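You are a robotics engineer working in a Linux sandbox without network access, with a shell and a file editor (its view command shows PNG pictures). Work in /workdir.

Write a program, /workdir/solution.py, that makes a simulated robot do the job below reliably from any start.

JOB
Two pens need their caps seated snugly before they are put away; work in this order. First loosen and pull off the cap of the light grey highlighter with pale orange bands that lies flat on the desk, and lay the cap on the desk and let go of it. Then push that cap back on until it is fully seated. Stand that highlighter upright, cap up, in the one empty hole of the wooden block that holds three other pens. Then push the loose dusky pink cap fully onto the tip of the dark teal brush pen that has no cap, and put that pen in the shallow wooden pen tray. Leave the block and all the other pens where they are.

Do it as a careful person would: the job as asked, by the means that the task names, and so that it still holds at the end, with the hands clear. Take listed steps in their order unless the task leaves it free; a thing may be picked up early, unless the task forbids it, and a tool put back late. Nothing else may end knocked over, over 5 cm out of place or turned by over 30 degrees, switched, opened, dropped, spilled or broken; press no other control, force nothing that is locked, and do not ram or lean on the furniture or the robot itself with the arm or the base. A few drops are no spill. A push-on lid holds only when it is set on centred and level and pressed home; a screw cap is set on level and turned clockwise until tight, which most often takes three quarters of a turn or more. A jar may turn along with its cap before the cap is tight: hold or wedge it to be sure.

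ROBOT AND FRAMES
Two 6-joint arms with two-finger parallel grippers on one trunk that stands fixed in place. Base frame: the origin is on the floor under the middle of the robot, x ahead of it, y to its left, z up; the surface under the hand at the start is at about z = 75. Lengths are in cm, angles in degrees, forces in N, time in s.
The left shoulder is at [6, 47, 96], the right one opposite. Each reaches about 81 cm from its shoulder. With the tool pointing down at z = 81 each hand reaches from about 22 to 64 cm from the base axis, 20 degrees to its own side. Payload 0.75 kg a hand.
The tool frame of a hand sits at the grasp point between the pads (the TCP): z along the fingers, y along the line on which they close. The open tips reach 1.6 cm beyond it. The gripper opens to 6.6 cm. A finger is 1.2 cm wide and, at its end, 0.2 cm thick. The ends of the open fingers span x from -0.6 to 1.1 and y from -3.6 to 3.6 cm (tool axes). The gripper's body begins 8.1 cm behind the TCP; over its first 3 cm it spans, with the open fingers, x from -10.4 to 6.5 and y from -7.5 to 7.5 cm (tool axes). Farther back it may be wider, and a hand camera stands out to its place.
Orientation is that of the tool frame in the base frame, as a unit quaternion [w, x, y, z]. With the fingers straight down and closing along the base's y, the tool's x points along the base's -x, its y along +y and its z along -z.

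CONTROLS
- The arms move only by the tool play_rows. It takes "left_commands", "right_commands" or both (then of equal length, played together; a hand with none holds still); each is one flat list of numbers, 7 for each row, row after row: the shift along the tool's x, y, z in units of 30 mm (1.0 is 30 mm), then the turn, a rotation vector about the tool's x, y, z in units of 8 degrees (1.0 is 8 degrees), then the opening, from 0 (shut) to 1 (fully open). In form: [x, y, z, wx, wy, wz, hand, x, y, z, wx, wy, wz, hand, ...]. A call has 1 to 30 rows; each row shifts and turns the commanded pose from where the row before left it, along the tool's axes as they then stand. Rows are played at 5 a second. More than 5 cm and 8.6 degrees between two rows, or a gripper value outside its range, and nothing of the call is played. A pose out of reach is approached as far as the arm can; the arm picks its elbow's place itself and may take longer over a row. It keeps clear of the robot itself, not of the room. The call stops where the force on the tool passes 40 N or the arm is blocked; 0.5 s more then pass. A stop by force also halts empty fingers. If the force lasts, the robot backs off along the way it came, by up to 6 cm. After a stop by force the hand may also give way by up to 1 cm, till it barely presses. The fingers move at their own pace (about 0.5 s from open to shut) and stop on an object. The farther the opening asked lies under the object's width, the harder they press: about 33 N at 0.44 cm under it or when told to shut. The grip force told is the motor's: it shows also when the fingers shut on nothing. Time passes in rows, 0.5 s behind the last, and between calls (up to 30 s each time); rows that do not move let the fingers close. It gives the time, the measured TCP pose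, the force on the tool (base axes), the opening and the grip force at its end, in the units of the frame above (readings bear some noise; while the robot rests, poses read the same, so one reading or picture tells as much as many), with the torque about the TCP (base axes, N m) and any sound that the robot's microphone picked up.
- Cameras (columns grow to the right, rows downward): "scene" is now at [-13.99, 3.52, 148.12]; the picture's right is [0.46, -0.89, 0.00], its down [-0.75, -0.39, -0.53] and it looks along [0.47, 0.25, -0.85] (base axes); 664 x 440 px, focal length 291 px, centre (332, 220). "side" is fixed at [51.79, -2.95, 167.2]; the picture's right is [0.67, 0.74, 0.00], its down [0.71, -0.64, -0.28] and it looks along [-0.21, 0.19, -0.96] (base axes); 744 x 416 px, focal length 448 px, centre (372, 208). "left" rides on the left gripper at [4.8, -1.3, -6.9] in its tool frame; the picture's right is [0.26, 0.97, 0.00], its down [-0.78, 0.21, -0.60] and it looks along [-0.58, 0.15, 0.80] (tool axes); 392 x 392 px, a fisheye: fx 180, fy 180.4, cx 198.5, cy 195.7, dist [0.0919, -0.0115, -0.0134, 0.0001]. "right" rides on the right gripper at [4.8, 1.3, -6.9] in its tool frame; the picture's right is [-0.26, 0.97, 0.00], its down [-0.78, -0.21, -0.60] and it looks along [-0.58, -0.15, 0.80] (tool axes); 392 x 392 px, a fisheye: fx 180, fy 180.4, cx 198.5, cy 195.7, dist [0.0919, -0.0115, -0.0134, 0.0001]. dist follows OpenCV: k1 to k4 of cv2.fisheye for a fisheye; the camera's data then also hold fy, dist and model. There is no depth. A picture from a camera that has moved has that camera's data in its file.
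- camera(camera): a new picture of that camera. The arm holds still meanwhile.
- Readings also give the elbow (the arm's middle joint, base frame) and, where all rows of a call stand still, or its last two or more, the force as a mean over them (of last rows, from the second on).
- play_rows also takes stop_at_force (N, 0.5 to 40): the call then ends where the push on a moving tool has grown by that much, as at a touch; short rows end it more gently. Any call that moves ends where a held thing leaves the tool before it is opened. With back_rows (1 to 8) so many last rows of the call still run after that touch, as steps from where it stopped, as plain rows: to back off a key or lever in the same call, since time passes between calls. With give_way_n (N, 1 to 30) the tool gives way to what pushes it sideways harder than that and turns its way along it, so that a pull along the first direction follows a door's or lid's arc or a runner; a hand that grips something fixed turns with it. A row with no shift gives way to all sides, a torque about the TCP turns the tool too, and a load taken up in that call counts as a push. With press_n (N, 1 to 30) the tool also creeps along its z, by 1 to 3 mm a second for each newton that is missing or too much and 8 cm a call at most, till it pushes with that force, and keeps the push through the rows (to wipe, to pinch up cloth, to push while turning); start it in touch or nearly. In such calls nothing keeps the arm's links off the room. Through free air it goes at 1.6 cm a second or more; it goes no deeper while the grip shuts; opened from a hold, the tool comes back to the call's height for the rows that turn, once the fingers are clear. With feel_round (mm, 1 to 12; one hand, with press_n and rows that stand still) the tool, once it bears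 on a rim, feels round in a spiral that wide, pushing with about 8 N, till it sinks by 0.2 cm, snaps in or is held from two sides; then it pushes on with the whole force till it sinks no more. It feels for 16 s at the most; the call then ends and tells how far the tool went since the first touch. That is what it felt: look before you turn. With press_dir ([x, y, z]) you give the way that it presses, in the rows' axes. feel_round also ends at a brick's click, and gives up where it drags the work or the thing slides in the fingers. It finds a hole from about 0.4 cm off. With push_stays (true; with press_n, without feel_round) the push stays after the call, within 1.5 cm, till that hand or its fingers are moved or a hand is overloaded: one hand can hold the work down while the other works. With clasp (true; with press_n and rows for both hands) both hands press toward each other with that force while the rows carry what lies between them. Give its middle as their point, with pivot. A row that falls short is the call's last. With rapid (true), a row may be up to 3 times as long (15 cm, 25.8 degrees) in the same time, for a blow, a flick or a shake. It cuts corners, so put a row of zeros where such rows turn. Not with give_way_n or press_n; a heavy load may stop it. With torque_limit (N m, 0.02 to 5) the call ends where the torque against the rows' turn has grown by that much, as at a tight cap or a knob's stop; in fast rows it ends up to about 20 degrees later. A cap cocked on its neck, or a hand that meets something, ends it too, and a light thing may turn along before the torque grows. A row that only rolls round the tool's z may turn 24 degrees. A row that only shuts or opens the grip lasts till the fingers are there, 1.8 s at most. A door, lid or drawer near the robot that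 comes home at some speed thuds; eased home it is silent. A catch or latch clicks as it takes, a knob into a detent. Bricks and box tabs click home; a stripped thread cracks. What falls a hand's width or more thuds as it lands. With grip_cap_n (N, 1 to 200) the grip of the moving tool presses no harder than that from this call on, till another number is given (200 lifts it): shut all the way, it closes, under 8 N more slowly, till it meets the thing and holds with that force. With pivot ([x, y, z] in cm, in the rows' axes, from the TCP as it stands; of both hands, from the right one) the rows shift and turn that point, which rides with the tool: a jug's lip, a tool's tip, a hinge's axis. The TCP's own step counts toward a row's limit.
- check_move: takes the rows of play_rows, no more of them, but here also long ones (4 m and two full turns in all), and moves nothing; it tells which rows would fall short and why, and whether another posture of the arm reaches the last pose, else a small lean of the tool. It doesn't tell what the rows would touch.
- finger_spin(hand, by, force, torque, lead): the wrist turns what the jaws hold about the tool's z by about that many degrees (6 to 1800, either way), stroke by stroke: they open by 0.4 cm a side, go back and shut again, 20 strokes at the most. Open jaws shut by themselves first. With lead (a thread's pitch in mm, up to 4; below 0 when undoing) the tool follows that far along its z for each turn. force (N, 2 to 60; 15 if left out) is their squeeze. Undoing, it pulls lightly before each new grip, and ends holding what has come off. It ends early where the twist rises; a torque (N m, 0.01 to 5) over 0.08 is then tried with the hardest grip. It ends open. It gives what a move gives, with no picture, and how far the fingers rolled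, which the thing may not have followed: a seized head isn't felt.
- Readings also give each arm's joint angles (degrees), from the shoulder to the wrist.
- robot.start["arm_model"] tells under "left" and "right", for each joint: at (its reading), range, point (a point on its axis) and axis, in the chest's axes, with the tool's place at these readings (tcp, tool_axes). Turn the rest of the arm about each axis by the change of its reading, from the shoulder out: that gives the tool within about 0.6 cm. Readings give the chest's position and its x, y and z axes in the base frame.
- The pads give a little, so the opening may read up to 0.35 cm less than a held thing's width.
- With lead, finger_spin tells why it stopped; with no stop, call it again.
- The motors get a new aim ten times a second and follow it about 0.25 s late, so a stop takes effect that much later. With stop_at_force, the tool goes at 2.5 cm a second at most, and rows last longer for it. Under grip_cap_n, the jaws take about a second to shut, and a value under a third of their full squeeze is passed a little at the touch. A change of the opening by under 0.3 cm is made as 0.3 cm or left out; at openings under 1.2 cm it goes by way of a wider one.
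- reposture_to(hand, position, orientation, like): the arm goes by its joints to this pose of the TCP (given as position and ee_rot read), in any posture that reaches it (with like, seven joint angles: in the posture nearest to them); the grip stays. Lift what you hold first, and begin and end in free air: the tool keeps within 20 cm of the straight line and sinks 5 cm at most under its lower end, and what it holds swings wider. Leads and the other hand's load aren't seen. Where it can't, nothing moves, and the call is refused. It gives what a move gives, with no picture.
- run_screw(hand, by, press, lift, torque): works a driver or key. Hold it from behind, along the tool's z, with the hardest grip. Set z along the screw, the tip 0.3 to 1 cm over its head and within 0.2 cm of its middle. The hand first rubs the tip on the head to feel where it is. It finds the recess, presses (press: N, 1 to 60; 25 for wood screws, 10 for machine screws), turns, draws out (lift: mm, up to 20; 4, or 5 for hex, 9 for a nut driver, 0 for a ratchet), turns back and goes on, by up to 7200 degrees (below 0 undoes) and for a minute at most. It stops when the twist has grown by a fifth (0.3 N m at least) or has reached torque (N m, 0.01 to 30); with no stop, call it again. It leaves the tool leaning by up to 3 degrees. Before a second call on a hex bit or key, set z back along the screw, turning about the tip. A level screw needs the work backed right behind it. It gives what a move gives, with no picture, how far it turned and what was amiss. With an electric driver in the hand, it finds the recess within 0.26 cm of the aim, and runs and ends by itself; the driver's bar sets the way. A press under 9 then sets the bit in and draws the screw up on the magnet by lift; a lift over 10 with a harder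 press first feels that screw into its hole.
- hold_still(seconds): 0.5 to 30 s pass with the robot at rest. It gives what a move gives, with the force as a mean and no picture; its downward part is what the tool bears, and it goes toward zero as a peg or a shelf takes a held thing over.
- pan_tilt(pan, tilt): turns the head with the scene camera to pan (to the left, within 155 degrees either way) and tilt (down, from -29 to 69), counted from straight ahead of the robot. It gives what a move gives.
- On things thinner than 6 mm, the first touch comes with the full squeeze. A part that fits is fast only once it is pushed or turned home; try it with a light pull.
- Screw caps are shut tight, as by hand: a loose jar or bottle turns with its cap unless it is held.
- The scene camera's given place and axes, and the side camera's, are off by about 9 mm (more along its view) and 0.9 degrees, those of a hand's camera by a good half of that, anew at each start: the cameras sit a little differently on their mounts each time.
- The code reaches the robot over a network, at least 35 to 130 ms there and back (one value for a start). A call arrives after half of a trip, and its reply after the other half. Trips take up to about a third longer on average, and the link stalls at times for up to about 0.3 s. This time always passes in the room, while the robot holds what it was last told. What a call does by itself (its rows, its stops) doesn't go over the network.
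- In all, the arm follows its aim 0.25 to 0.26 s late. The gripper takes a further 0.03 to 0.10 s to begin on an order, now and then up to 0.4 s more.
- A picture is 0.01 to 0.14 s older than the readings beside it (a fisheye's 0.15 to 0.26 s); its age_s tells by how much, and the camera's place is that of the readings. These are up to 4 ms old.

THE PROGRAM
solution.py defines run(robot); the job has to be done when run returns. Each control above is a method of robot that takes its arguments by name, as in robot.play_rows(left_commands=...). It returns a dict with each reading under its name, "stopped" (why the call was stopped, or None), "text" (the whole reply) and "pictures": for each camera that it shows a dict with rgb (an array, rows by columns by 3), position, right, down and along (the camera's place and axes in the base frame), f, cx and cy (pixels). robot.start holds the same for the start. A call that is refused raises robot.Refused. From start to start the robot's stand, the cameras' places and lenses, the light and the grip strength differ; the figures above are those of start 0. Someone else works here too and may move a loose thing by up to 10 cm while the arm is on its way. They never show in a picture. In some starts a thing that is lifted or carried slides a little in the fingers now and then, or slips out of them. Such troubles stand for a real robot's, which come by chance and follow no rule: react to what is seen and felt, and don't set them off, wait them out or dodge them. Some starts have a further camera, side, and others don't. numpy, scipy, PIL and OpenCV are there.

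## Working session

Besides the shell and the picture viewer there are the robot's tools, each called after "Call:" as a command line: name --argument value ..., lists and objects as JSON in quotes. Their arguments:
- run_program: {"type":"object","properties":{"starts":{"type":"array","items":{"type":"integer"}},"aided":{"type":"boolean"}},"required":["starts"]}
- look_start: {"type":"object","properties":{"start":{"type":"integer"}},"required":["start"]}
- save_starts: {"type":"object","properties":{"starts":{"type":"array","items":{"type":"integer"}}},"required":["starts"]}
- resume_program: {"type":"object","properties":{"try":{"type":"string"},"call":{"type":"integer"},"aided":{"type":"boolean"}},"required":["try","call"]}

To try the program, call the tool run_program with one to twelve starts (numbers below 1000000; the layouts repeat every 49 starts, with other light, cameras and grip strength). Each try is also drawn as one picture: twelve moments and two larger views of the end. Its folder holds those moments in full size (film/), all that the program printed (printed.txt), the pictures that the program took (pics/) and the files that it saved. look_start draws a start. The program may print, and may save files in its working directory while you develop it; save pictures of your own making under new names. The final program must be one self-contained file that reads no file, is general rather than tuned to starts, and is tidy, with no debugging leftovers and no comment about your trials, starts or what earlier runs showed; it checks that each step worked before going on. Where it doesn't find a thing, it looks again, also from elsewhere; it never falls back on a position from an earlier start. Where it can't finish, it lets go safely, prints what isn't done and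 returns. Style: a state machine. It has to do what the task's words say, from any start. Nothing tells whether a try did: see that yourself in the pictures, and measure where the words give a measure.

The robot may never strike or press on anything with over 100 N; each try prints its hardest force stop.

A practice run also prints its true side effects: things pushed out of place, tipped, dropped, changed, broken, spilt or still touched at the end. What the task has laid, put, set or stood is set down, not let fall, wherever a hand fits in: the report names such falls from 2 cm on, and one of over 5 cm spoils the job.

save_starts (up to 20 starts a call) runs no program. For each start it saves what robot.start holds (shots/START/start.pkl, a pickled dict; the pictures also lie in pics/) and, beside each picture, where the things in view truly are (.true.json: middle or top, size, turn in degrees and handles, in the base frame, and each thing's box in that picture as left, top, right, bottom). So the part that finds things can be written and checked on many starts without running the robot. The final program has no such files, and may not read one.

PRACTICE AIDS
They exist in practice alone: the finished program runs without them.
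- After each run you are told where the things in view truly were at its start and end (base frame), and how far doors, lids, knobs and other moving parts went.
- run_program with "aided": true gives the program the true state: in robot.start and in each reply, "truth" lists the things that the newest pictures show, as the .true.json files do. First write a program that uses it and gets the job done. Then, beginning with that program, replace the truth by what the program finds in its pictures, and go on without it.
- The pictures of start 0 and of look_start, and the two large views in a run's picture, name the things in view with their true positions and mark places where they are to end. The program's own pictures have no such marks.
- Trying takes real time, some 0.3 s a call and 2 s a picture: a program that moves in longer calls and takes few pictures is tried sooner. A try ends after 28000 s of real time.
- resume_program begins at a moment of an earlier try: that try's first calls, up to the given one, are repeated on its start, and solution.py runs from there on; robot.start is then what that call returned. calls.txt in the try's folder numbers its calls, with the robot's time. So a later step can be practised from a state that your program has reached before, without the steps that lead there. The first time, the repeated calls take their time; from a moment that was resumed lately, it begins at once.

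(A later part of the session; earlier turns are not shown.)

```bash
cd /workdir/dev; cat p_work.py p_put.py
```

```text
# ---------------------------------------------------------------- looking with the hands

HAND_SLACK, HOLD_SLACK = (0.8, 0.8, 0.8, 3, 3, 3), (0.4, 0.08, 0.15, 0, 3, 1.2)
FAR, NEAR, IN_HAND = (1.8, 1.8, 1.2, 0, 4, 5), (0.7, 0.6, 0.6, 0, 3, 3), (0.9, 0.08, 0.2, 0, 5, 1.2)
SURE = 0.6  # the share of its outline that a thing has to show before it is picked up


class Look:
    """Pictures from hand cameras, and the hands and their loads as bodies that the pictures place."""

    def __init__(self, rig, *arms):
        self.hands = {arm: Body(arm.hand, HAND_SLACK) for arm in arms}
        self.views, self.loads, self.sights = {}, {}, []
        for arm in arms:
            picture = rig.robot.camera(camera=arm.side)["pictures"][arm.side]
            self.views[arm] = View(picture, Body(arm.mount, parent=self.hands[arm]))
            for sign in (1, -1):
                self.views[arm].hide(arm.hand.point((FINGER_HULL + EY * arm.width / 2) * [1, sign, 1]))
            if arm.load:
                self.loads[arm] = self.held(arm.load, self.hands[arm])

    @staticmethod
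    def held(thing, hand):
        """A held thing as a body. It may slide in the fingers, but tends to keep the angle at which it was taken."""
        grip = Body(slid(thing.first_hold, thing.first_hold.local(PINCH)[0]), HOLD_SLACK, hand)
        pinched = thing.hold.local(PINCH)[0]
        grip.pose = slid(thing.hold, pinched)
        return Body(slid(HERE, -pinched), parent=grip)

    def add(self, arm, shape, body, seen):
        """Fits all bodies anew, with a shape that shows in one hand's picture as if it were at a pose."""
        sight = Sight(self.views[arm], shape, body)
        sight.measure(seen, 2.5)
        self.sights.append(sight)
        fit(self.sights)

    def see(self, arm, shape, body, slack, least=0.0, name=None):
        """Looks for a shape about its body, and adds it if it shows so well. One with a name has to."""
        score, seen = self.views[arm].climb(shape, body.place(), slack)
        if score >= least:
            self.add(arm, shape, body, seen)
        elif name:
            raise Trouble(f"the {name} does not show where it should be")
        return score >= least

    def see_holder(self, arm, holder, body, slack, least=0.3):
        holder.known = False
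        holder.known = self.see(arm, holder.shape, body, slack, least, holder.name)

    def see_load(self, arm, shape=None):
        return self.see(arm, shape or arm.load.shape, self.loads[arm], IN_HAND, 0.25, arm.load.name)

    def keep(self):
        """Takes over what the pictures have shown of the hands and their holds."""
        for arm, hand in self.hands.items():
            arm.bias = arm.pose.inverse() * hand.pose
            if arm.load:
                arm.load.hold = upright(hand.pose.inverse() * self.loads[arm].place(), -UP)


def calibrate(arm, sightings):
    """Finds how a hand's camera sits on its mount from the fingertips in its pictures: (picture, opening)."""
    slack = (0.5, 0.5, 0.5, 0.3, 0.3, 0.3)
    tool = Body(HERE, slack)
    sights = [Sight(View(picture, Body(arm.mount)), fingertips(width), tool) for picture, width in sightings]
    for sight in sights:
        sight.measure(sight.view.climb(sight.shape, HERE, slack)[1], 2.5)
    fit(sights)
    arm.mount = tool.pose.inverse() * arm.mount


# ---------------------------------------------------------------- picking up and laying down

def hold_for(place, facing, lean):
    """The pose of a rod in a hand that pinches it at a place along it."""
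    axes = grasp_frame(facing * EX, -UP, lean)
    return Pose(place * EX - axes @ PINCH, axes).inverse()


def centred(hold, depth=None):
    """A hold as the shut fingers leave it: midway between them, and maybe at a depth beyond PINCH."""
    pinched = hold.local(PINCH)[0]
    axis = unit(hold.R[:, 0] * [1, 0, 1])
    middle = hold.point(pinched * EX) * [1, 0, 1]
    pose = upright(Pose(middle, np.column_stack([axis, EY, np.cross(axis, EY)])), -UP)
    return slid(pose if depth is None else Pose(PINCH - depth * pose.R[:, 2], pose.R), -pinched)


Pick = namedtuple("Pick", "ease arm hold roll")


class Hands:
    """Picks things up from the desk and lays them down."""

    def __init__(self, rig, desk):
        self.rig, self.desk = rig, desk
        self.chance, self.failures = np.random.default_rng(0), 0

    def whim(self):
        """A little chance in the choice among good ways, so that a step that has failed is tried another way."""
        return 3.0 * min(self.failures, 2) * self.chance.uniform()

    def ease(self, arm, goal, width=None):
        """How well an arm can take a pose: the degrees left to its limits, less where it comes near something."""
        q = arm.chain.posture(goal)
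        if q is None:
            return -90.0
        room = self.rig.room(arm.balls(q, width, loaded=False), but="tray")
        return min(arm.chain.margin(q), 20.0) - 15 * max(0.0, 1.2 - room)

    def plan_pick(self, arm, pose, grasp):
        """The easiest way to pinch a rod that lies at a pose."""
        best = Pick(-np.inf, arm, None, 0)
        for (rank, place), lean, roll in product(enumerate(grasp.places), grasp.leans, grasp.rolls):
            cost = 2.0 * rank + 0.25 * (28 - lean) + 0.35 * abs(roll) + self.whim()
            if 20 - cost > best.ease:
                hold, rod = hold_for(place, grasp.facing, lean), rolled(upright(pose, UP), roll)
                ease = min(self.ease(arm, rod.shifted(above * rod.R[:, 2]) * (arm.bias * hold).inverse(), width)
                           for above, width in ((0, 2.4), (8, 5.5)))
                worth = min(ease, 8) + 0.2 * ease + 8 - cost
                if ease > 4 and worth > best.ease:
                    best = Pick(worth, arm, hold, roll)
        return best

    @staticmethod
    def match(view, thing):
        """The best match of a thing about its pose, either way round: score, capped, pose as thought, pose as seen."""
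        matches = []
        for capped, turned in product(thing.forms if thing.in_doubt else [thing.capped], (False, True)):
            shape, mark = thing.forms[capped]
            thought = thing.pose.turned(rotation(UP * np.pi * turned), thing.middle)
            score, seen = view.climb(shape, thought, FAR)
            matches.append(((score + view.rate(mark, seen)) / 2 - 0.03 * turned, capped, thought, seen))
        return best_of(matches)

    def recognise(self, arm, thing):
        """From above a thing: checks that it is the right one, and finds how it lies."""
        look = Look(self.rig, arm)
        view = look.views[arm]
        score, capped, thought, seen = self.match(view, thing)
        if score < SURE:
            thing.in_doubt = True
            score, capped, thought, seen = self.match(view, thing)
        if score < SURE:
            thing.wrong_places.append(thing.middle)
            if self.desk.find(thing, view, thing.middle):
                score, capped, thought, seen = self.match(view, thing)
        if score < SURE:
            raise Trouble(f"the {thing.name} does not lie where it was seen")
        thing.capped, thing.in_doubt, thing.wrong_places = capped, False, []
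        body = Body(thought, (1.0, 1.0, 0.03, 0, 0.5, 4))
        look.add(arm, thing.shape, body, seen)
        look.keep()
        thing.pose = body.pose
        thing.last_place = thing.middle

    def over(self, thing, pick, above):
        rod = rolled(upright(thing.pose, UP), pick.roll)
        return rod.shifted(above * rod.R[:, 2]) * pick.hold.inverse()

    def hover(self, thing, pick):
        """Goes over a thing and looks. Tells whether it is as it was thought to be."""
        arm, goal, capped = pick.arm, self.over(thing, pick, 8), thing.capped
        self.rig.grip(arm, 5.5)
        self.rig.travel(arm, goal, self.over(thing, pick, 0))
        self.recognise(arm, thing)
        far, turn = goal.gap(self.over(thing, pick, 8))
        in_reach = arm.chain.margin(arm.chain.posture(self.over(thing, pick, 0) * arm.bias.inverse())) > 3.5
        return far < 3 and turn < 12 and in_reach and capped == thing.capped

    def pinch(self, thing, pick):
        """Comes down on a thing by sight, shuts the fingers with their tips on the desk and lifts it."""
        rig, arm = self.rig, pick.arm
        for above, width in ((3.5, 4.5), (1.3, 2.8)):
            rig.grip(arm, width)
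            rig.move({arm: self.over(thing, pick, above)}, 0.25, 2)
            look, body = Look(rig, arm), Body(thing.pose, (0.3, 0.3, 0.03, 0, 0.5, 2))
            look.see(arm, thing.shape, body, NEAR, 0.45, thing.name)
            look.keep()
            thing.pose = body.pose
        rig.move({arm: self.over(thing, pick, 1.0)}, 0.15, 2)
        rig.move({arm: self.over(thing, pick, -0.1)}, free=False)
        rig.play({arm: [arm.rest(arm.q, -8 * UP)] * 2})
        rig.grip(arm, 0)
        thing.hold = thing.first_hold = centred(arm.hand.inverse() * thing.pose, 0.1)
        thing.pose = None
        if not arm.pinches:
            raise Trouble(f"the fingers missed the {thing.name}")
        arm.load = thing
        rig.move({arm: arm.hand.shifted(4.5 * UP)}, free=False)
        look = Look(rig, arm)
        look.see_load(arm)
        look.keep()

    def any_pick(self, thing):
        """The easiest way for any empty hand to pinch a thing anywhere along its stout part, only to carry it."""
        stout = [piece for piece in thing.shape.pieces if min(piece[2:4]) > 0.45]
        back, front = stout[0][0], stout[-1][1]
        places = (back + front) / 2 + np.array([0, -0.25, 0.25, -0.5, 0.5]) * (front - back - 2)
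        pick = best_of(self.plan_pick(arm, thing.pose, Grasp(places, facing, rolls=(0, 10, -10, 18, -18)))
                       for arm in self.rig.arms if not arm.load for facing in (1, -1))
        if pick[0] == -np.inf:
            thing.wrong_places.append(thing.middle)
            raise Trouble(f"the {thing.name} is out of reach")
        return pick

    def bring_in_reach(self, arm, thing, grasp):
        """Where an arm cannot pinch a thing as it lies, any hand lays it elsewhere."""
        if thing.pose is None:
            raise Trouble(f"the {thing.name} has yet to be found")
        for _ in range(4):
            if self.plan_pick(arm, thing.pose, grasp).hold:
                return
            pick = self.any_pick(thing)
            if self.hover(thing, pick):
                self.pinch(thing, pick)
                self.lay(pick.arm, (arm, grasp))
        raise Trouble(f"the {thing.name} cannot be brought in reach")

    def take(self, arm, thing, grasp=None):
        grasp = grasp or thing.grasp
        for _ in range(4):
            if arm.load is not thing:
                self.bring_in_reach(arm, thing, grasp)
                pick = self.plan_pick(arm, thing.pose, grasp)
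                if self.hover(thing, pick):
                    self.pinch(thing, pick)
        if arm.load is not thing:
            raise Trouble(f"the {thing.name} is not as it was seen")

    @staticmethod
    def lose(arm):
        """Notes that an arm's load has left the fingers."""
        thing, arm.load = arm.load, None
        thing.last_place, thing.in_doubt = (arm.hand * thing.hold).point(thing.shape.centre), True

    def free_place(self, arm, then):
        """A pose on the open desk for an arm's load, from which (arm, grasp) can take it again."""
        thing, other = arm.load, self.rig.other(arm)
        clearance, others, now = self.desk.clearance(), other.balls(other.q), (arm.hand * thing.hold).p
        options = []
        for x, y, turn in product(range(26, 50, 3), range(-30, 50, 3), range(0, 360, 30)):
            pose = slid(level((x, y, DESK + thing.shape.radius), turn), -thing.shape.centre[0])
            room = clearance(thing.balls(pose)).min()
            if room > 3:
                options.append((2 * min(room, 7) - 0.15 * norm(pose.p - now) + self.whim(), pose))
        best = (-np.inf, None)
        for worth, pose in sorted(options, key=lambda option: -option[0]):
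            if worth + 20 < best[0] + 4:
                break
            goal = pose * thing.hold.inverse()
            ease = self.ease(arm, goal)
            if ease < 2 or worth + ease < best[0]:
                continue
            crowded = ball_gap(arm.balls(arm.chain.posture(goal)), others) < 3
            worth += min(ease, self.plan_pick(then[0], pose, then[1]).ease) - 4 * crowded
            best = best_of([best, (worth, pose)])
        if best[1] is None:
            raise Trouble(f"there is no place for the {thing.name}")
        return best[1]

    def lay(self, arm, then=None):
        """Lays an arm's load on the open desk."""
        thing = arm.load
        pose = self.free_place(arm, then or (arm, Grasp((thing.hold.local(PINCH)[0],), np.sign(thing.hold.R[0, 0]))))
        goal = pose * thing.hold.inverse()
        self.rig.travel(arm, goal.shifted(4.5 * UP), goal)
        self.rig.move({arm: goal.shifted(3 * UP)}, 0.3, 3)
        self.set_down(arm, pose)
        self.recognise(arm, thing)

    def lay_here(self, arm):
        """Lays an arm's load on whatever is under it."""
        thing = arm.load
        now = arm.hand * thing.hold
        pose = level(np.r_[now.p[:2], DESK + thing.shape.radius], np.degrees(np.arctan2(now.R[1, 0], now.R[0, 0])))
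        self.rig.move({arm: Pose(now.p, pose.R) * thing.hold.inverse()}, free=False)
        self.set_down(arm, pose)

    def set_down(self, arm, pose):
        self.lower(arm, pose)
        self.release(arm, pose)

    def lower(self, arm, pose):
        """Lowers an arm's load till it rests near a pose. Tells how far above that pose it is both seen and read."""
        goal = pose * arm.load.hold.inverse()
        if not self.rig.touch_down(arm, goal, 3.5):
            raise Trouble(f"nothing bears the {arm.load.name}")
        return min(arm.hand.point(PINCH)[2], arm.pose.point(PINCH)[2]) - goal.point(PINCH)[2]

    def release(self, arm, pose):
        """Lets go of a load that rests near a pose, and rises."""
        thing = arm.load
        lying = arm.hand * thing.hold
        arm.bias = arm.pose.inverse() * arm.hand.shifted(UP * (pose.p[2] - lying.point(thing.shape.centre)[2]))
        thing.pose, arm.load = Pose(np.r_[lying.p[:2], pose.p[2]], pose.R), None
        self.rig.grip(arm, arm.width + 1.2)
        self.rig.move({arm: arm.hand.shifted(3 * UP)}, free=False)
        self.rig.grip(arm, 5.5)
        self.rig.move({arm: arm.hand.shifted(3 * UP)})


# ---------------------------------------------------------------- putting the pens away

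STANDING_GRASP = Grasp((-2.0,), -1, (28, 22))
BLOCK_FAR, BLOCK_NEAR = (1.8, 1.8, 1.2, 3, 3, 5), (0.5, 0.5, 0.5, 2, 2, 2)
TRAY_FAR, TRAY_NEAR = (1.6, 1.0, 0.3, 2, 2, 3), (0.5, 0.5, 0.2, 2, 2, 2)
HOLDER_SLACK = (0.5, 0.5, 0.02, 0.2, 0.2, 3)


class Standing:
    """One hand stands the highlighter in the block's empty hole while the other one's camera watches from the side."""

    def __init__(self, hands, arm):
        self.hands, self.rig, self.desk = hands, hands.rig, hands.desk
        self.pen, self.arm, self.watcher = hands.desk.marker, arm, hands.rig.other(arm)
        self.behind = None  # the direction from which the hand comes

    def pen_at(self, above):
        """The pen upright, with its foot so far over the hole's mouth."""
        return Pose(self.desk.mouth() + (above - self.pen.shape.back) * UP, turning(EX, UP))

    def hand_at(self, above, behind):
        return upright(self.pen_at(above), behind) * self.pen.hold.inverse()

    def misfit(self):
        """The pen against the hole: cm that its foot is over the mouth, cm aside at the mouth, degrees of tilt."""
        pen, mouth = self.arm.hand * self.pen.hold, self.desk.mouth()
        foot = pen.point(self.pen.shape.back * EX)
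        nearest = pen.point(max(self.pen.shape.back, pen.local(mouth)[0]) * EX)
        return foot[2] - mouth[2], norm((nearest - mouth)[:2]), angle_between(pen.R[:, 0], UP)

    def plan(self):
        def ease(behind):
            return min(self.hands.ease(self.arm, self.hand_at(above, behind), 3.6) for above in (4, 0, -HOLE_DEPTH))

        free_end = self.desk.block.pose.R[:, 0] * np.sign(self.desk.hole)
        worth, self.behind = best_of((ease(way) + 4 * way @ free_end, way) for way in map(heading, range(0, 360, 10)))
        if worth < 0:
            raise Trouble("the hole is out of reach")

    def watch(self):
        """Takes the other hand's camera to where it sees the hole across the first one's line of sight."""
        arm, best = self.watcher, (-np.inf, None)
        self.plan()
        others = np.vstack([self.arm.balls(self.arm.chain.posture(self.hand_at(above, self.behind)))
                            for above in (4, -HOLE_DEPTH)])
        for turn, spin in product((-110, -95, -80, -65, 65, 80, 95, 110), range(-60, 61, 20)):
            way = rotation(UP * rad(turn)) @ -self.behind * np.cos(rad(38)) - UP * np.sin(rad(38))
            right = unit(np.cross(way, UP))
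            axes = np.column_stack([right, np.cross(way, right), way]) @ rotation(UP * rad(spin)) @ rotation(EX * -0.4)
            goal = Pose(self.desk.mouth() + 3 * UP - 20 * way, axes) * arm.mount.inverse()
            ease = self.hands.ease(arm, goal, 6.6)
            if ease > 0:
                balls = arm.balls(arm.chain.posture(goal), 6.6)
                room = min(ball_gap(balls, others), self.rig.room(balls), 5)
                cost = 0.2 * abs(abs(turn) - 90) + 0.08 * abs(spin) + self.hands.whim()
                best = best_of([best, (ease + 6 * room - cost, goal)])
        if best[1] is None:
            raise Trouble("the hole cannot be watched")
        self.rig.grip(arm, 6.6)
        self.rig.travel(arm, best[1])
        self.observe([arm], BLOCK_FAR)

    def observe(self, arms, slack):
        """Looks at the block, and with the holding hand also at the pen."""
        look, block = Look(self.rig, *arms), self.desk.block
        body = Body(block.pose, HOLDER_SLACK)
        look.see_holder(self.watcher, block, body, slack)
        if self.arm in arms:
            depth = -self.misfit()[0]
            showing = self.pen.above_hole(depth)
            look.see_holder(self.arm, block, body, slack, 0.15 if depth > 0 else 0.3)
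            look.see(self.watcher, showing, look.loads[self.arm], NEAR, 0.25, self.pen.name)
            look.see(self.arm, showing, look.loads[self.arm], (0.2, 0.08, 0.2, 0, 1, 1))
        look.keep()
        block.pose = body.pose
        self.rig.boxes = self.desk.boxes()
        return look

    def insert(self):
        """Lowers the pen into the hole by sight, going on only while it is in line."""
        rig, arm, both = self.rig, self.arm, [self.watcher, self.arm]
        self.plan()
        rig.travel(arm, self.hand_at(3.5, self.behind).shifted(2.5 * self.behind))
        self.observe(both, BLOCK_FAR)
        wanted = clear = 0.9
        for step in range(20):
            rig.move({arm: self.hand_at(wanted, self.behind)}, 0.1, 2 if wanted > 0 else 1, wanted > 0)
            self.observe(both, BLOCK_NEAR)
            above, aside, tilt = self.misfit()
            if above < 0.65 - HOLE_DEPTH and aside < 0.5:
                return
            if aside > 0.5 or (wanted < 0 and above > -0.3):
                wanted = clear
            elif wanted < 0 or (aside < 0.12 + 0.006 * step and tilt < 2.5):
                wanted = max(min(wanted, above) - 2.05, 0.2 - HOLE_DEPTH)
        raise Trouble(f"the {self.pen.name} does not go into the hole")

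    def lift_out(self):
        """Lifts the pen clear of the block, if it is in or at the hole."""
        above, aside, _ = self.misfit()
        if above < 2 and aside < 2.5:
            self.rig.move({self.arm: self.arm.hand.shifted((2.5 - above) * UP)}, free=False)

    def let_go(self):
        """Opens the hand, draws it back, and checks that the pen stands."""
        arm = self.arm
        self.rig.play({arm: [arm.rest(arm.q)]})
        arm.load, self.pen.last_place = None, self.desk.mouth()
        self.rig.grip(arm, 3.6)
        self.rig.move({arm: arm.hand.shifted(6 * self.behind + 2 * UP)}, free=False)
        if not self.stands():
            raise Trouble(f"the {self.pen.name} does not stand in the hole")

    def stands(self):
        """Whether the watching camera shows the pen in the hole, all the way down and with its cap on."""
        view, home = self.observe([self.watcher], BLOCK_NEAR).views[self.watcher], self.pen_at(-HOLE_DEPTH)
        score, pose = view.climb(self.pen.above_hole(HOLE_DEPTH), home, (0.3, 0.2, 0.2, 0, 2, 2))
        return score > 0.4 and norm(pose.p - home.p) < 1.0


class Laying:
    """One hand lays the brush pen on the free part of the tray's floor, by sight of the rim."""

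    def __init__(self, hands, arm):
        self.hands, self.rig, self.desk = hands, hands.rig, hands.desk
        self.pen, self.arm, self.tray = hands.desk.brush, arm, hands.desk.tray.pose

    def leeway(self, pose):
        """How far the pen, at a pose in the tray's frame, is from the walls at its ends and from what is beside it."""
        points = self.pen.balls(pose)[:, :2]
        beside = min(points[:, 1].min() - self.desk.lane[0], self.desk.lane[1] - points[:, 1].max())
        return TRAY_HALF[0] - np.abs(points[:, 0]).max() - 0.5 * abs(pose.R[1, 0]), beside - self.pen.shape.radius

    def plan(self):
        """A pose for the pen in the tray's frame. Lying a little aslant, it has more room at its ends."""
        middle, best = (0, self.desk.lane.mean(), TRAY_FLOOR - TRAY_RIM + self.pen.shape.radius), (-np.inf, None)
        for slant, turn in product(range(-22, 23, 2), (0, 180)):
            pose = slid(level(middle, slant + turn), -self.pen.shape.centre[0])
            ends, beside = self.leeway(pose)
            ease = self.hands.ease(self.arm, self.tray * pose * self.pen.hold.inverse())
            if beside > 0.5 and ease > 1:
                best = best_of([best, (min(ends, beside - 0.2) + 0.01 * ease + 0.02 * self.hands.whim(), pose)])
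        if best[1] is None:
            raise Trouble("the tray has no free place in reach")
        return best[1]

    def observe(self, far):
        """Looks at the rim around the free lane. From afar, the search starts at several places across the tray."""
        look, tray = Look(self.rig, self.arm), self.desk.tray
        slack, sweep = (TRAY_FAR, (0, -1.5, 1.5, -3, 3)) if far else (TRAY_NEAR, (0,))
        score, seen = best_of(look.views[self.arm].climb(tray.shape, self.tray.shifted(by * self.tray.R[:, 1]), slack)
                              for by in sweep)
        if score < 0.29:
            raise Trouble("the tray does not show where it should be")
        body = Body(self.tray, (*slack[:2], *HOLDER_SLACK[2:]))
        look.add(self.arm, tray.shape, body, seen)
        if self.arm.load:
            look.see_load(self.arm)
        look.keep()
        self.tray = body.pose
        return look

    def lay(self):
        """Comes down by sight, and lets go only where it feels the floor and not the rim."""
        rig, arm, pen, place = self.rig, self.arm, self.pen, self.plan()

        def hand_at(above):
            return (self.tray * place).shifted(above * UP) * pen.hold.inverse()

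        rig.travel(arm, hand_at(7.0), hand_at(0))
        for _ in range(2):
            for above in (4.2, 2.8, 1.8, 1.5):
                self.observe(far=above > 2)
                rig.move({arm: hand_at(above)}, 0.15, 2)
            if self.hands.lower(arm, self.tray * place) < 1.0:
                self.hands.release(arm, self.tray * place)
                return self.check()
            rig.move({arm: hand_at(7.0)}, free=False)
        raise Trouble(f"the {pen.name} does not go down into the tray")

    def check(self):
        """From above the tray: that the capped pen lies within its walls."""
        pen = self.pen
        look, body = self.observe(far=True), Body(pen.pose, (1, 1, 0.3, 0, 3, 5))
        look.see(self.arm, pen.shape, body, (1, 1, 0.3, 0, 2, 4), 0.45, pen.name)
        pen.pose = body.pose
        pen.last_place = pen.middle
        if not inside(pen.balls(pen.pose)[:, :3], self.tray, TRAY_HALF + 0.2).all():
            raise Trouble(f"the {pen.name} lies on the tray's rim")
```

```bash
cd /workdir/dev; cat p_job.py
```

```text
# ---------------------------------------------------------------- the job

class Job:
    """The state machine. Each state does one step, checks it and names the next state.

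    prepare, survey, uncap, lay_cap, recap, stand, clear,
    survey, cap_brush, put_in_tray, clear,
    survey, review, inspect, clear.
    After any trouble: recover, clear, survey, and on with the first step that is not done.
    """

    STEPS = {"uncap": "pull the cap off the highlighter", "lay_cap": "lay that cap on the desk",
             "recap": "push that cap back on", "stand": "stand the highlighter in the block",
             "cap_brush": "push the pink cap onto the brush pen", "put_in_tray": "put the brush pen in the tray",
             "review": "see that the brush pen lies in the tray", "inspect": "see that the highlighter still stands"}
    TRIES = 6

    def __init__(self, robot):
        self.robot, self.desk = robot, Desk()
        self.rig = Rig(robot, self.desk.boxes())
        self.hands = Hands(self.rig, self.desk)
        self.left, self.right = self.rig.arms
        self.todo, self.failures = list(self.STEPS), Counter()
        self.troubles = (Trouble, robot.Refused, np.linalg.LinAlgError)

    def run(self):
        state = "prepare"
        while state:
            self.hands.failures = self.failures[len(self.todo)]
            try:
                state = getattr(self, state)()
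            except self.troubles as trouble:
                print(f"{state}: {trouble}")
                self.failures[len(self.todo)] += 1
                state = "recover" if self.failures[len(self.todo)] < self.TRIES else "give_up"

    def done(self, step):
        self.todo.remove(step)
        return self.todo[0] if self.todo else "clear"

    def pen(self):
        """The pen that the next step is about."""
        return self.desk.marker if "stand" in self.todo else self.desk.brush

    def is_capping(self, arm):
        """Whether an arm's load is a pen whose tip may be in the cap that the other one holds."""
        return isinstance(arm.load, Pen) and Capping(self.hands, arm.load, arm).joined()

    def views(self):
        """Views of the desk: from the head, turned this way and that, then from the hands."""
        for pan, tilt in ((5, 52), (-15, 60), (25, 60)):
            self.rig.read(self.robot.pan_tilt(pan=pan, tilt=tilt))
            picture = self.robot.camera(camera="scene")["pictures"]["scene"]
            yield View(picture, Body(camera_pose(picture)))
        for arm, y in ((self.right, -12), (self.left, 24), (self.right, 0)):
            self.rig.grip(arm, 6.6)
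            self.rig.travel(arm, Pose((36, y, 101), grasp_frame(EX, -UP, 30)))
            yield Look(self.rig, arm).views[arm]
            self.rig.park(arm)

    def prepare(self):
        """Takes the hands out of the head's sight and finds how their cameras sit."""
        start = self.robot.start
        for arm in self.rig.arms:
            self.rig.stay(arm)
            self.rig.grip(arm, 6.6)
            self.rig.park(arm)
            calibrate(arm, [(start["pictures"][arm.side], start[arm.side + "_gripper_width"]),
                            (self.robot.camera(camera=arm.side)["pictures"][arm.side], arm.width)])
        return "survey"

    def survey(self):
        """Finds the block, the tray and the loose things that the next step needs."""
        desk, pen = self.desk, self.pen()
        for thing in desk.things():
            thing.pose = None
        desk.tray.known = False
        wanted = [pen] if pen.capped or pen.in_doubt else [pen, pen.cap]
        for count, view in enumerate(self.views()):
            if count == 0:
                desk.bare = TopView(view, 0).bare()
            if not desk.find_holders(view):
                continue
            self.rig.boxes = desk.boxes(filled=pen is desk.brush)
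            if all([thing.pose or desk.find(thing, view) for thing in wanted]):
                return "examine" if pen.in_doubt else self.todo[0]
        missing = [holder for holder in (desk.block, desk.tray) if not holder.known]
        missing += [thing for thing in wanted if thing.pose is None]
        raise Trouble(f"the {missing[0].name} is not to be seen")

    def examine(self):
        """Looks from close by whether a pen that left the fingers has its cap on."""
        pen = self.pen()
        self.hands.hover(pen, self.hands.any_pick(pen))
        capping = {"stand": "recap", "put_in_tray": "cap_brush"}.get(self.todo[0])
        if capping and not pen.capped:
            self.todo.insert(0, capping)
        return "clear"

    def uncap(self):
        marker = self.desk.marker
        self.hands.take(self.right, marker)
        if marker.capped:
            capping = Capping(self.hands, marker, self.right)
            capping.clasp()
            capping.pull_off()
        return self.done("uncap")

    def lay_cap(self):
        cap = self.desk.marker.cap
        self.hands.take(self.left, cap)
        self.hands.lay(self.left, (self.left, cap.grasp))
        return self.done("lay_cap")

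    def seat_cap(self, pen, arm):
        """Ends with the capped pen in an arm's hand. A cap that may be only loosely on is first taken off."""
        capping, other = Capping(self.hands, pen, arm), self.rig.other(arm)
        if not pen.capped:
            self.hands.bring_in_reach(other, pen.cap, pen.cap.grasp)
        self.hands.take(arm, pen)
        if pen.capped:
            capping.clasp()
            capping.pull_off()
        else:
            self.hands.take(other, pen.cap)
            capping.meet()
        capping.thread()
        capping.press()

    def recap(self):
        self.seat_cap(self.desk.marker, self.right)
        return self.done("recap")

    def stand(self):
        arm, standing = self.right, Standing(self.hands, self.right)
        if arm.load:
            self.rig.park(self.left)
            self.hands.lay(arm, (arm, STANDING_GRASP))
        self.hands.take(arm, self.desk.marker, STANDING_GRASP)
        standing.watch()
        standing.insert()
        standing.let_go()
        self.done("stand")
        return "clear"

    def cap_brush(self):
        self.seat_cap(self.desk.brush, self.left)
        return self.done("cap_brush")

    def put_in_tray(self):
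        self.rig.park(self.right)
        self.hands.take(self.left, self.desk.brush)
        Laying(self.hands, self.left).lay()
        self.done("put_in_tray")
        return "clear"

    def review(self):
        """Checks that the survey has shown the whole brush pen in the tray."""
        pen = self.desk.brush
        if not inside(pen.balls(pen.pose)[:, :3], self.desk.tray.pose, TRAY_HALF + [2.0, 0]).all():
            self.todo.insert(0, "put_in_tray")
            raise Trouble("the brush pen does not lie in the tray")
        return self.done("review")

    def inspect(self):
        """Looks from close by whether the highlighter stands in the block."""
        standing = Standing(self.hands, self.right)
        standing.watch()
        if not standing.stands():
            self.desk.marker.last_place = None
            if "stand" not in self.todo:
                self.todo.insert(0, "stand")
            raise Trouble("the highlighter does not stand in the block")
        self.done(self.todo[0])
        return "clear"

    def clear(self):
        """Takes the empty hands away from the things and out of the head's sight."""
        self.rig.boxes = self.desk.boxes(filled=True)
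        for arm in self.rig.arms:
            self.rig.park(arm)
        if not self.todo:
            return None
        at_hole = self.todo[0] == "inspect" or self.todo[0] == "stand" and self.desk.marker_at_hole()
        return "inspect" if at_hole else "survey"

    def recover(self):
        """Parts what the hands hold from whatever it is in, and lays it on the desk."""
        rig, hands = self.rig, self.hands
        rig.read(self.robot.hold_still(seconds=0.5))
        rig.boxes = self.desk.boxes(filled=True)
        for arm in rig.arms:
            if arm.emptied and self.is_capping(arm):
                Capping(hands, arm.load, arm).hand_over()
            elif arm.emptied:
                hands.lose(arm)
        for arm in rig.arms:
            if not arm.load:
                rig.withdraw(arm)
            elif self.is_capping(arm):
                Capping(hands, arm.load, arm).draw_apart()
            elif arm.load is self.desk.marker:
                Standing(hands, arm).lift_out()
        for arm in sorted(rig.arms, key=lambda arm: bool(arm.load)):
            if arm.load:
                hands.lay(arm)
            rig.park(arm)
        return "clear"

    def give_up(self):
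        """Lets go of what is still held, on the desk, and tells what is left."""
        with suppress(*self.troubles):
            self.recover()
        for arm in self.rig.arms:
            with suppress(*self.troubles):
                if arm.load:
                    self.hands.lay_here(arm)
                self.rig.park(arm)
        print("Not done:", "; ".join(self.STEPS[step] for step in self.todo) or "take the hands away")


def run(robot):
    Job(robot).run()
```

```bash
cd /workdir/dev; cat t38.py; cat rp.py | head -80; ls -d /workdir/*/ | head; ls t50.py && cat t50.py
```

```text
from lib import *
from types import SimpleNamespace as NS
from functools import lru_cache
class Arm2:
    hand = property(lambda s: s.pose * s.bias)
@lru_cache(None)
def index(run):
    calls = [int(l.split()[0]) for l in open(f'/workdir/runs/{run}/calls.txt') if l.split()[-1] == 'camera']
    fs = sorted((f for f in glob.glob(f'/workdir/runs/{run}/pics/*.png') if not os.path.basename(f).startswith('000')), key=lambda f: int(os.path.basename(f).split('_')[0]))
    return {n: f[:-4] for n, f in zip(calls, fs)}
def parked(run, side): return [f for f in index(run).values() if f.endswith(side)][0]
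def sessions(run):
    cams = [(n, f.split('_')[-1]) for n, f in index(run).items()]
    out, k = [], 0
    while k < len(cams) - 1:
        seq, k0 = [], k
        while k < len(cams) - 1 and cams[k + 1][0] == cams[k][0] + 1 and {cams[k][1], cams[k + 1][1]} == set(SIDES) and (not seq or cams[k][1] == cams[k0][1]):
            seq.append((cams[k][0], cams[k + 1][0])); k += 2
        if len(seq) > 2 and cams[k0 - 1][1] != cams[k0][1] and [t for _, t in cams[k0 - 4:k0]] == [cams[k0 - 1][1]] * 4:
            out.append(dict(run=run, pen_side=cams[k0][1], pairs=seq, before={s: [n for n, t in cams[:k0] if t == s][-1] for s in SIDES}))
        if not seq: k += 1
    return out
ST = start(0); NOM = {s: tool(ST, s).inverse() * campose(ST['pictures'][s]) for s in SIDES}
def replay(s, each):
    run, pics, arms = s['run'], {}, {}
    rig = NS(robot=NS(camera=lambda camera: {'pictures': pics}))
    desk = Desk(); pen = desk.marker if s['pen_side'] == 'right' else desk.brush; pen.capped = False
    def show(arm, n):
        pics[arm.side] = filepic(index(run)[n]); arm.pose = campose(pics[arm.side]) * NOM[arm.side].inverse()
    for side, n0 in zip(SIDES, (2, 4)):
        a = arms[side] = Arm2(); a.side, a.mount, a.bias = side, NOM[side], HERE
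        calibrate(a, [(filepic(f'/workdir/runs/{run}/pics/000_{side}'), 6.6), (filepic(parked(run, side)), 6.6)])
        t = a.load = pen if side == s['pen_side'] else pen.cap
        a.width = 2 * t.shape.radius - 0.1
        show(a, s['before'][side])
        lean = np.degrees(np.arcsin(abs(a.pose.R[2, 0])))
        t.hold = t.first_hold = centred(hold_for(t.grasp.places[0], t.grasp.facing, lean), 0.1)
        for _ in range(2):
            look = Look(rig, a); look.see_load(a); look.keep()
        a.bias = HERE
    pen_arm = arms[s['pen_side']]; cap_arm = [a for a in arms.values() if a is not pen_arm][0]
    rig.other = lambda arm: cap_arm
    c = Capping(NS(rig=rig), pen, pen_arm); looks = []
    keep = Look.keep
    def kept(self): looks.append(self); keep(self)
    Look.keep = kept
    try:
        for k, (n1, n2) in enumerate(s['pairs']):
            show(pen_arm, n1); show(cap_arm, n2)
            try:
                if k and not r[3] and r[0] > pen.tip_length and hasattr(c, 'gauge'): c.gauge()
                r = c.observe(FAR, False) if k == 0 else c.observe()
            except Trouble as e: print(n1, e); break
            each(c, k, n1, r, looks[-1])
    finally: Look.keep = keep
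def draw(look, arm, text, Z=3):
    view = look.views[arm]
    im = cv2.resize(np.ascontiguousarray(view.rgb[..., ::-1].astype(np.uint8)), None, fx=Z, fy=Z, interpolation=cv2.INTER_CUBIC)
    for S in look.sights:
        if S.view is not view: continue
        for p, g in zip(S.outline(S.body.place())[1], np.sqrt(S.weights / S.shape.weight)):
            a = tuple(np.round(((p + .5) * Z - .5) * 16).clip(-1e5, 1e5).astype(int).tolist())
            cv2.circle(im, a, 22, (0, int(255 * min(1, 2 * g)), int(255 * min(1, 2 - 2 * g))), -1, cv2.LINE_AA, 4)
    x = 110 if arm.side == 'right' else 165
    im = im[25 * Z:165 * Z, x * Z:(x + 100) * Z].copy(); cv2.putText(im, text, (4, 20), 0, .6, (255, 255, 255), 2); return im
if __name__ == '__main__':
    s = sessions(sys.argv[1])[int(sys.argv[2])]; ims = []
    def each(c, k, n, r, look):
        pen, cap = c.poses(); m = pen.local(cap.p)
        print(n, np.array(r), m[1:], [round(S.view.rate(S.shape, S.body.place()), 2) for S in look.sights], *(f"| {t.hold.local(PINCH)[[0, 2]]} {np.degrees(np.arcsin(abs(t.hold.R[2, 0]))):.0f}" for t in (c.pen, c.cap)))
        ims.append(np.vstack([draw(look, a, str(n)) for a in (c.pen_arm, c.cap_arm)]))
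    replay(s, each)
    sel = [ims[int(k)] for k in sys.argv[3:]] or ims[:5]
    cv2.imwrite('/workdir/m.png', np.hstack(sel))
from lib import *
import re
NUM=r'-?\d+\.?\d*'
def nums(s): return [float(x) for x in re.findall(NUM,s)]
class Fake:
    Refused=Exception
    def __init__(s): s.pics={}
    def camera(s,camera): return {'pictures':{camera:s.pics[camera]}}
def pictures(run):
    calls=[int(l.split()[0]) for l in open(f'{run}/calls.txt') if l.split()[-1]=='camera']
    fs=sorted((f for f in glob.glob(f'{run}/pics/*.png') if not os.path.basename(f).startswith('000')), key=lambda f:int(os.path.basename(f).split('_')[0]))
    return {n:f[:-4] for n,f in zip(calls,fs)}
def parse(run):
    """sequences: pen name, holds at pinch, looks"""
    L=open(run+'/log.txt').read().split('\n'); seqs=[]; first={}; pend=None; cur=None; state=None; i=0
    for i,l in enumerate(L):
        if l.startswith('=='): state=l.split()[1]; cur=None
        if l.startswith('  pinch'): pend=l.split(' hold')[0].split()[-2][0]
        m=re.match(r' +([lr]) w (\S+) bias.*hold at (\S+) y (\S+) deep (\S+) lean (\S+) yaw (\S+)',l)
        if m and pend==m[1]: first[pend]=[float(x) for x in m.groups()[2:]]; pend=None
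        if l.startswith('  meeting') and state in ('recap','cap_brush'): cur=dict(run=run,state=state,first=dict(first),looks=[]); seqs.append(cur)
        if 'heard: snap' in l: cur=None
        if l.startswith('  MISFIT') and cur is not None:
            n=int(L[i-3].split()[1]); arms={}
            for k in (i-2,i-1):
                m=re.match(r' +([lr]) w (\S+) bias.*true \[(.*)\] y(\S+) t(\S+)',L[k])
                if m: arms[m[1]]=dict(w=float(m[2]),c=nums(m[3]),t=float(m[5]))
            if len(arms)==2: cur['looks'].append(dict(n=n,arms=arms,gap=nums(l)[-1],old=nums(l)[:3]))
    return [s for s in seqs if s['looks']]
def mkhold(at,y,deep,lean,yaw,facing):
    h=hold_for(at,facing,lean); h=h.turned(rotation(h.R[:,2]*rad(yaw)*np.sign(np.cross(h.R[:,2],h.R[:,0])[1])),PINCH)
    return h.shifted(-h.R[:,1]*y-h.R[:,2]*deep)
_M={}
def job_for(run):
    r=Fake(); r.start=dict(start(0)); job=Job(r); P=pictures(run)
    for arm in job.rig.arms:
        arm.nominal=arm.mount
        if (run,arm.side) not in _M:
            n=min(n for n,f in P.items() if f.endswith(arm.side))
            calibrate(arm,[(filepic(f'{run}/pics/000_{arm.side}'),6.6),(filepic(P[n]),6.6)]); _M[run,arm.side]=arm.mount
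        arm.mount=_M[run,arm.side]
    return job,r,P
def replay(seq):
    job,r,P=job_for(seq['run']); pen=job.desk.marker if seq['state']=='recap' else job.desk.brush; pen.capped=False
    pa=job.right if pen is job.desk.marker else job.left; c=Capping(job.hands,pen,pa); out=[]
    for arm,th,f in ((pa,pen,1),(c.cap_arm,pen.cap,-1)):
        th.hold=mkhold(*seq['first'][arm.side[0]],f); th.first_hold=th.hold; arm.load=th
    for k,lk in enumerate(seq['looks']):
        for n in (lk['n']-1,lk['n']):
            side=P[n].split('_')[-1]; r.pics[side]=filepic(P[n]); arm=getattr(job,side); arm.pose=camera_pose(r.pics[side])*arm.nominal.inverse(); arm.width=lk['arms'][side[0]]['w']
        try: g,a,t,b=c.observe(*((FAR,False) if k==0 else ()))
        except Trouble as e: out.append(None); continue
        p,q=c.poses(); el=lambda p:np.degrees(np.arcsin(p.R[2,0]))
        A,B=lk['arms'][pa.side[0]],lk['arms'][c.cap_arm.side[0]]
        # height of the cap's mouth over the pen's axis, true and estimated
        ep,ec=rad(90-A['t']),rad(90-B['t']); tz=(B['c'][2]-np.sin(ec)*pen.cap.shape.centre[0])-(A['c'][2]+np.sin(ep)*(lk['gap']-pen.shape.centre[0]))
        out.append((g-lk['gap'],(el(q)-el(p))-(A['t']-B['t']),(q.p[2]-p.point(g*EX)[2])-tz,b,a,g))
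    return out
def report(pattern='/workdir/runs/02[23]_*',verbose=True):
    from multiprocessing import Pool
    seqs=[s for run in sorted(glob.glob(pattern)) for s in parse(run)]
    with Pool(min(os.cpu_count(),6)) as pool: R=pool.map(replay,seqs)
    for st in ('recap','cap_brush'):
        E=[]
        for s,o in zip(seqs,R):
            if s['state']!=st: continue
            if verbose: print(s['run'][-9:],st[:3],' '.join('--' if x is None else f'{x[1]:.0f}{"" if x[3] else "*"}' for x in o))
            E+=[np.r_[x[:3],1/len(o)] for x in o[2:] if x]
        E=np.array(E); w=E[:,3]; print(st,'gap,tilt,z mean',np.average(E[:,:3],0,w),'rms',np.sqrt(np.average(E[:,:3]**2,0,w)),'max',np.abs(E[:,:3]).max(0),'fails',sum(x is None for s,o in zip(seqs,R) if s['state']==st for x in o))
if __name__=='__main__': report()
/workdir/__pycache__/
/workdir/dev/
/workdir/pics/
/workdir/runs/
/workdir/shots/
/workdir/start0/
t50.py
import sys,glob,re,numpy as np
rows=[]
for d in sorted(glob.glob('/workdir/runs/04[2-4]_*')+glob.glob('/workdir/runs/03[0-8]_*')+glob.glob('/workdir/runs/040_*')):
    try: L=open(d+'/log.txt').read().split('\n')
    except: continue
    cur=None
    for l in L:
        if l.startswith("  pinch highlighter's cap"): cur=dict(d=d[14:],w=[],deep=[],snap=0,obs=0,stop=0,at=[]); rows.append(cur)
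        elif cur is not None:
            m=re.match(r'      l w ([\d.]+) .*hold at ([-\d.]+) y \S+ deep ([-\d.]+)',l)
            if m: cur['w'].append(float(m[1])); cur['deep'].append(float(m[3]))
            if 'MISFIT' in l: cur['obs']+=1
            if 'passed its' in l and 'TROUBLE' not in l: cur['stop']+=1
            if l.startswith('=='): cur['end']=l.split()[1]; cur=None
rows=[r for r in rows if len(r['w'])>3]
rows.sort(key=lambda r:r['w'][0])
print(len(rows))
for r in rows:
    if r['w'][0]<1.13 or min(r['deep'][3:])<-0.45 or r['obs']>12 or r['stop'] or r.get('end')=='recover': print(r['d'],'w',r['w'][0],r['w'][1],r['w'][-1],'deep',np.median(r['deep'][3:]).round(2),'obs',r['obs'],'stop',r['stop'],r.get('end'))
g=[r for r in rows if r['w'][0]>=1.13]; print(len(g), np.percentile([r['w'][0] for r in g],[0,10,50,90,100]), np.percentile([np.median(r['deep'][3:]) for r in g],[0,10,50,90,100]), np.percentile([r['obs'] for r in g],[10,50,90,100]))
```

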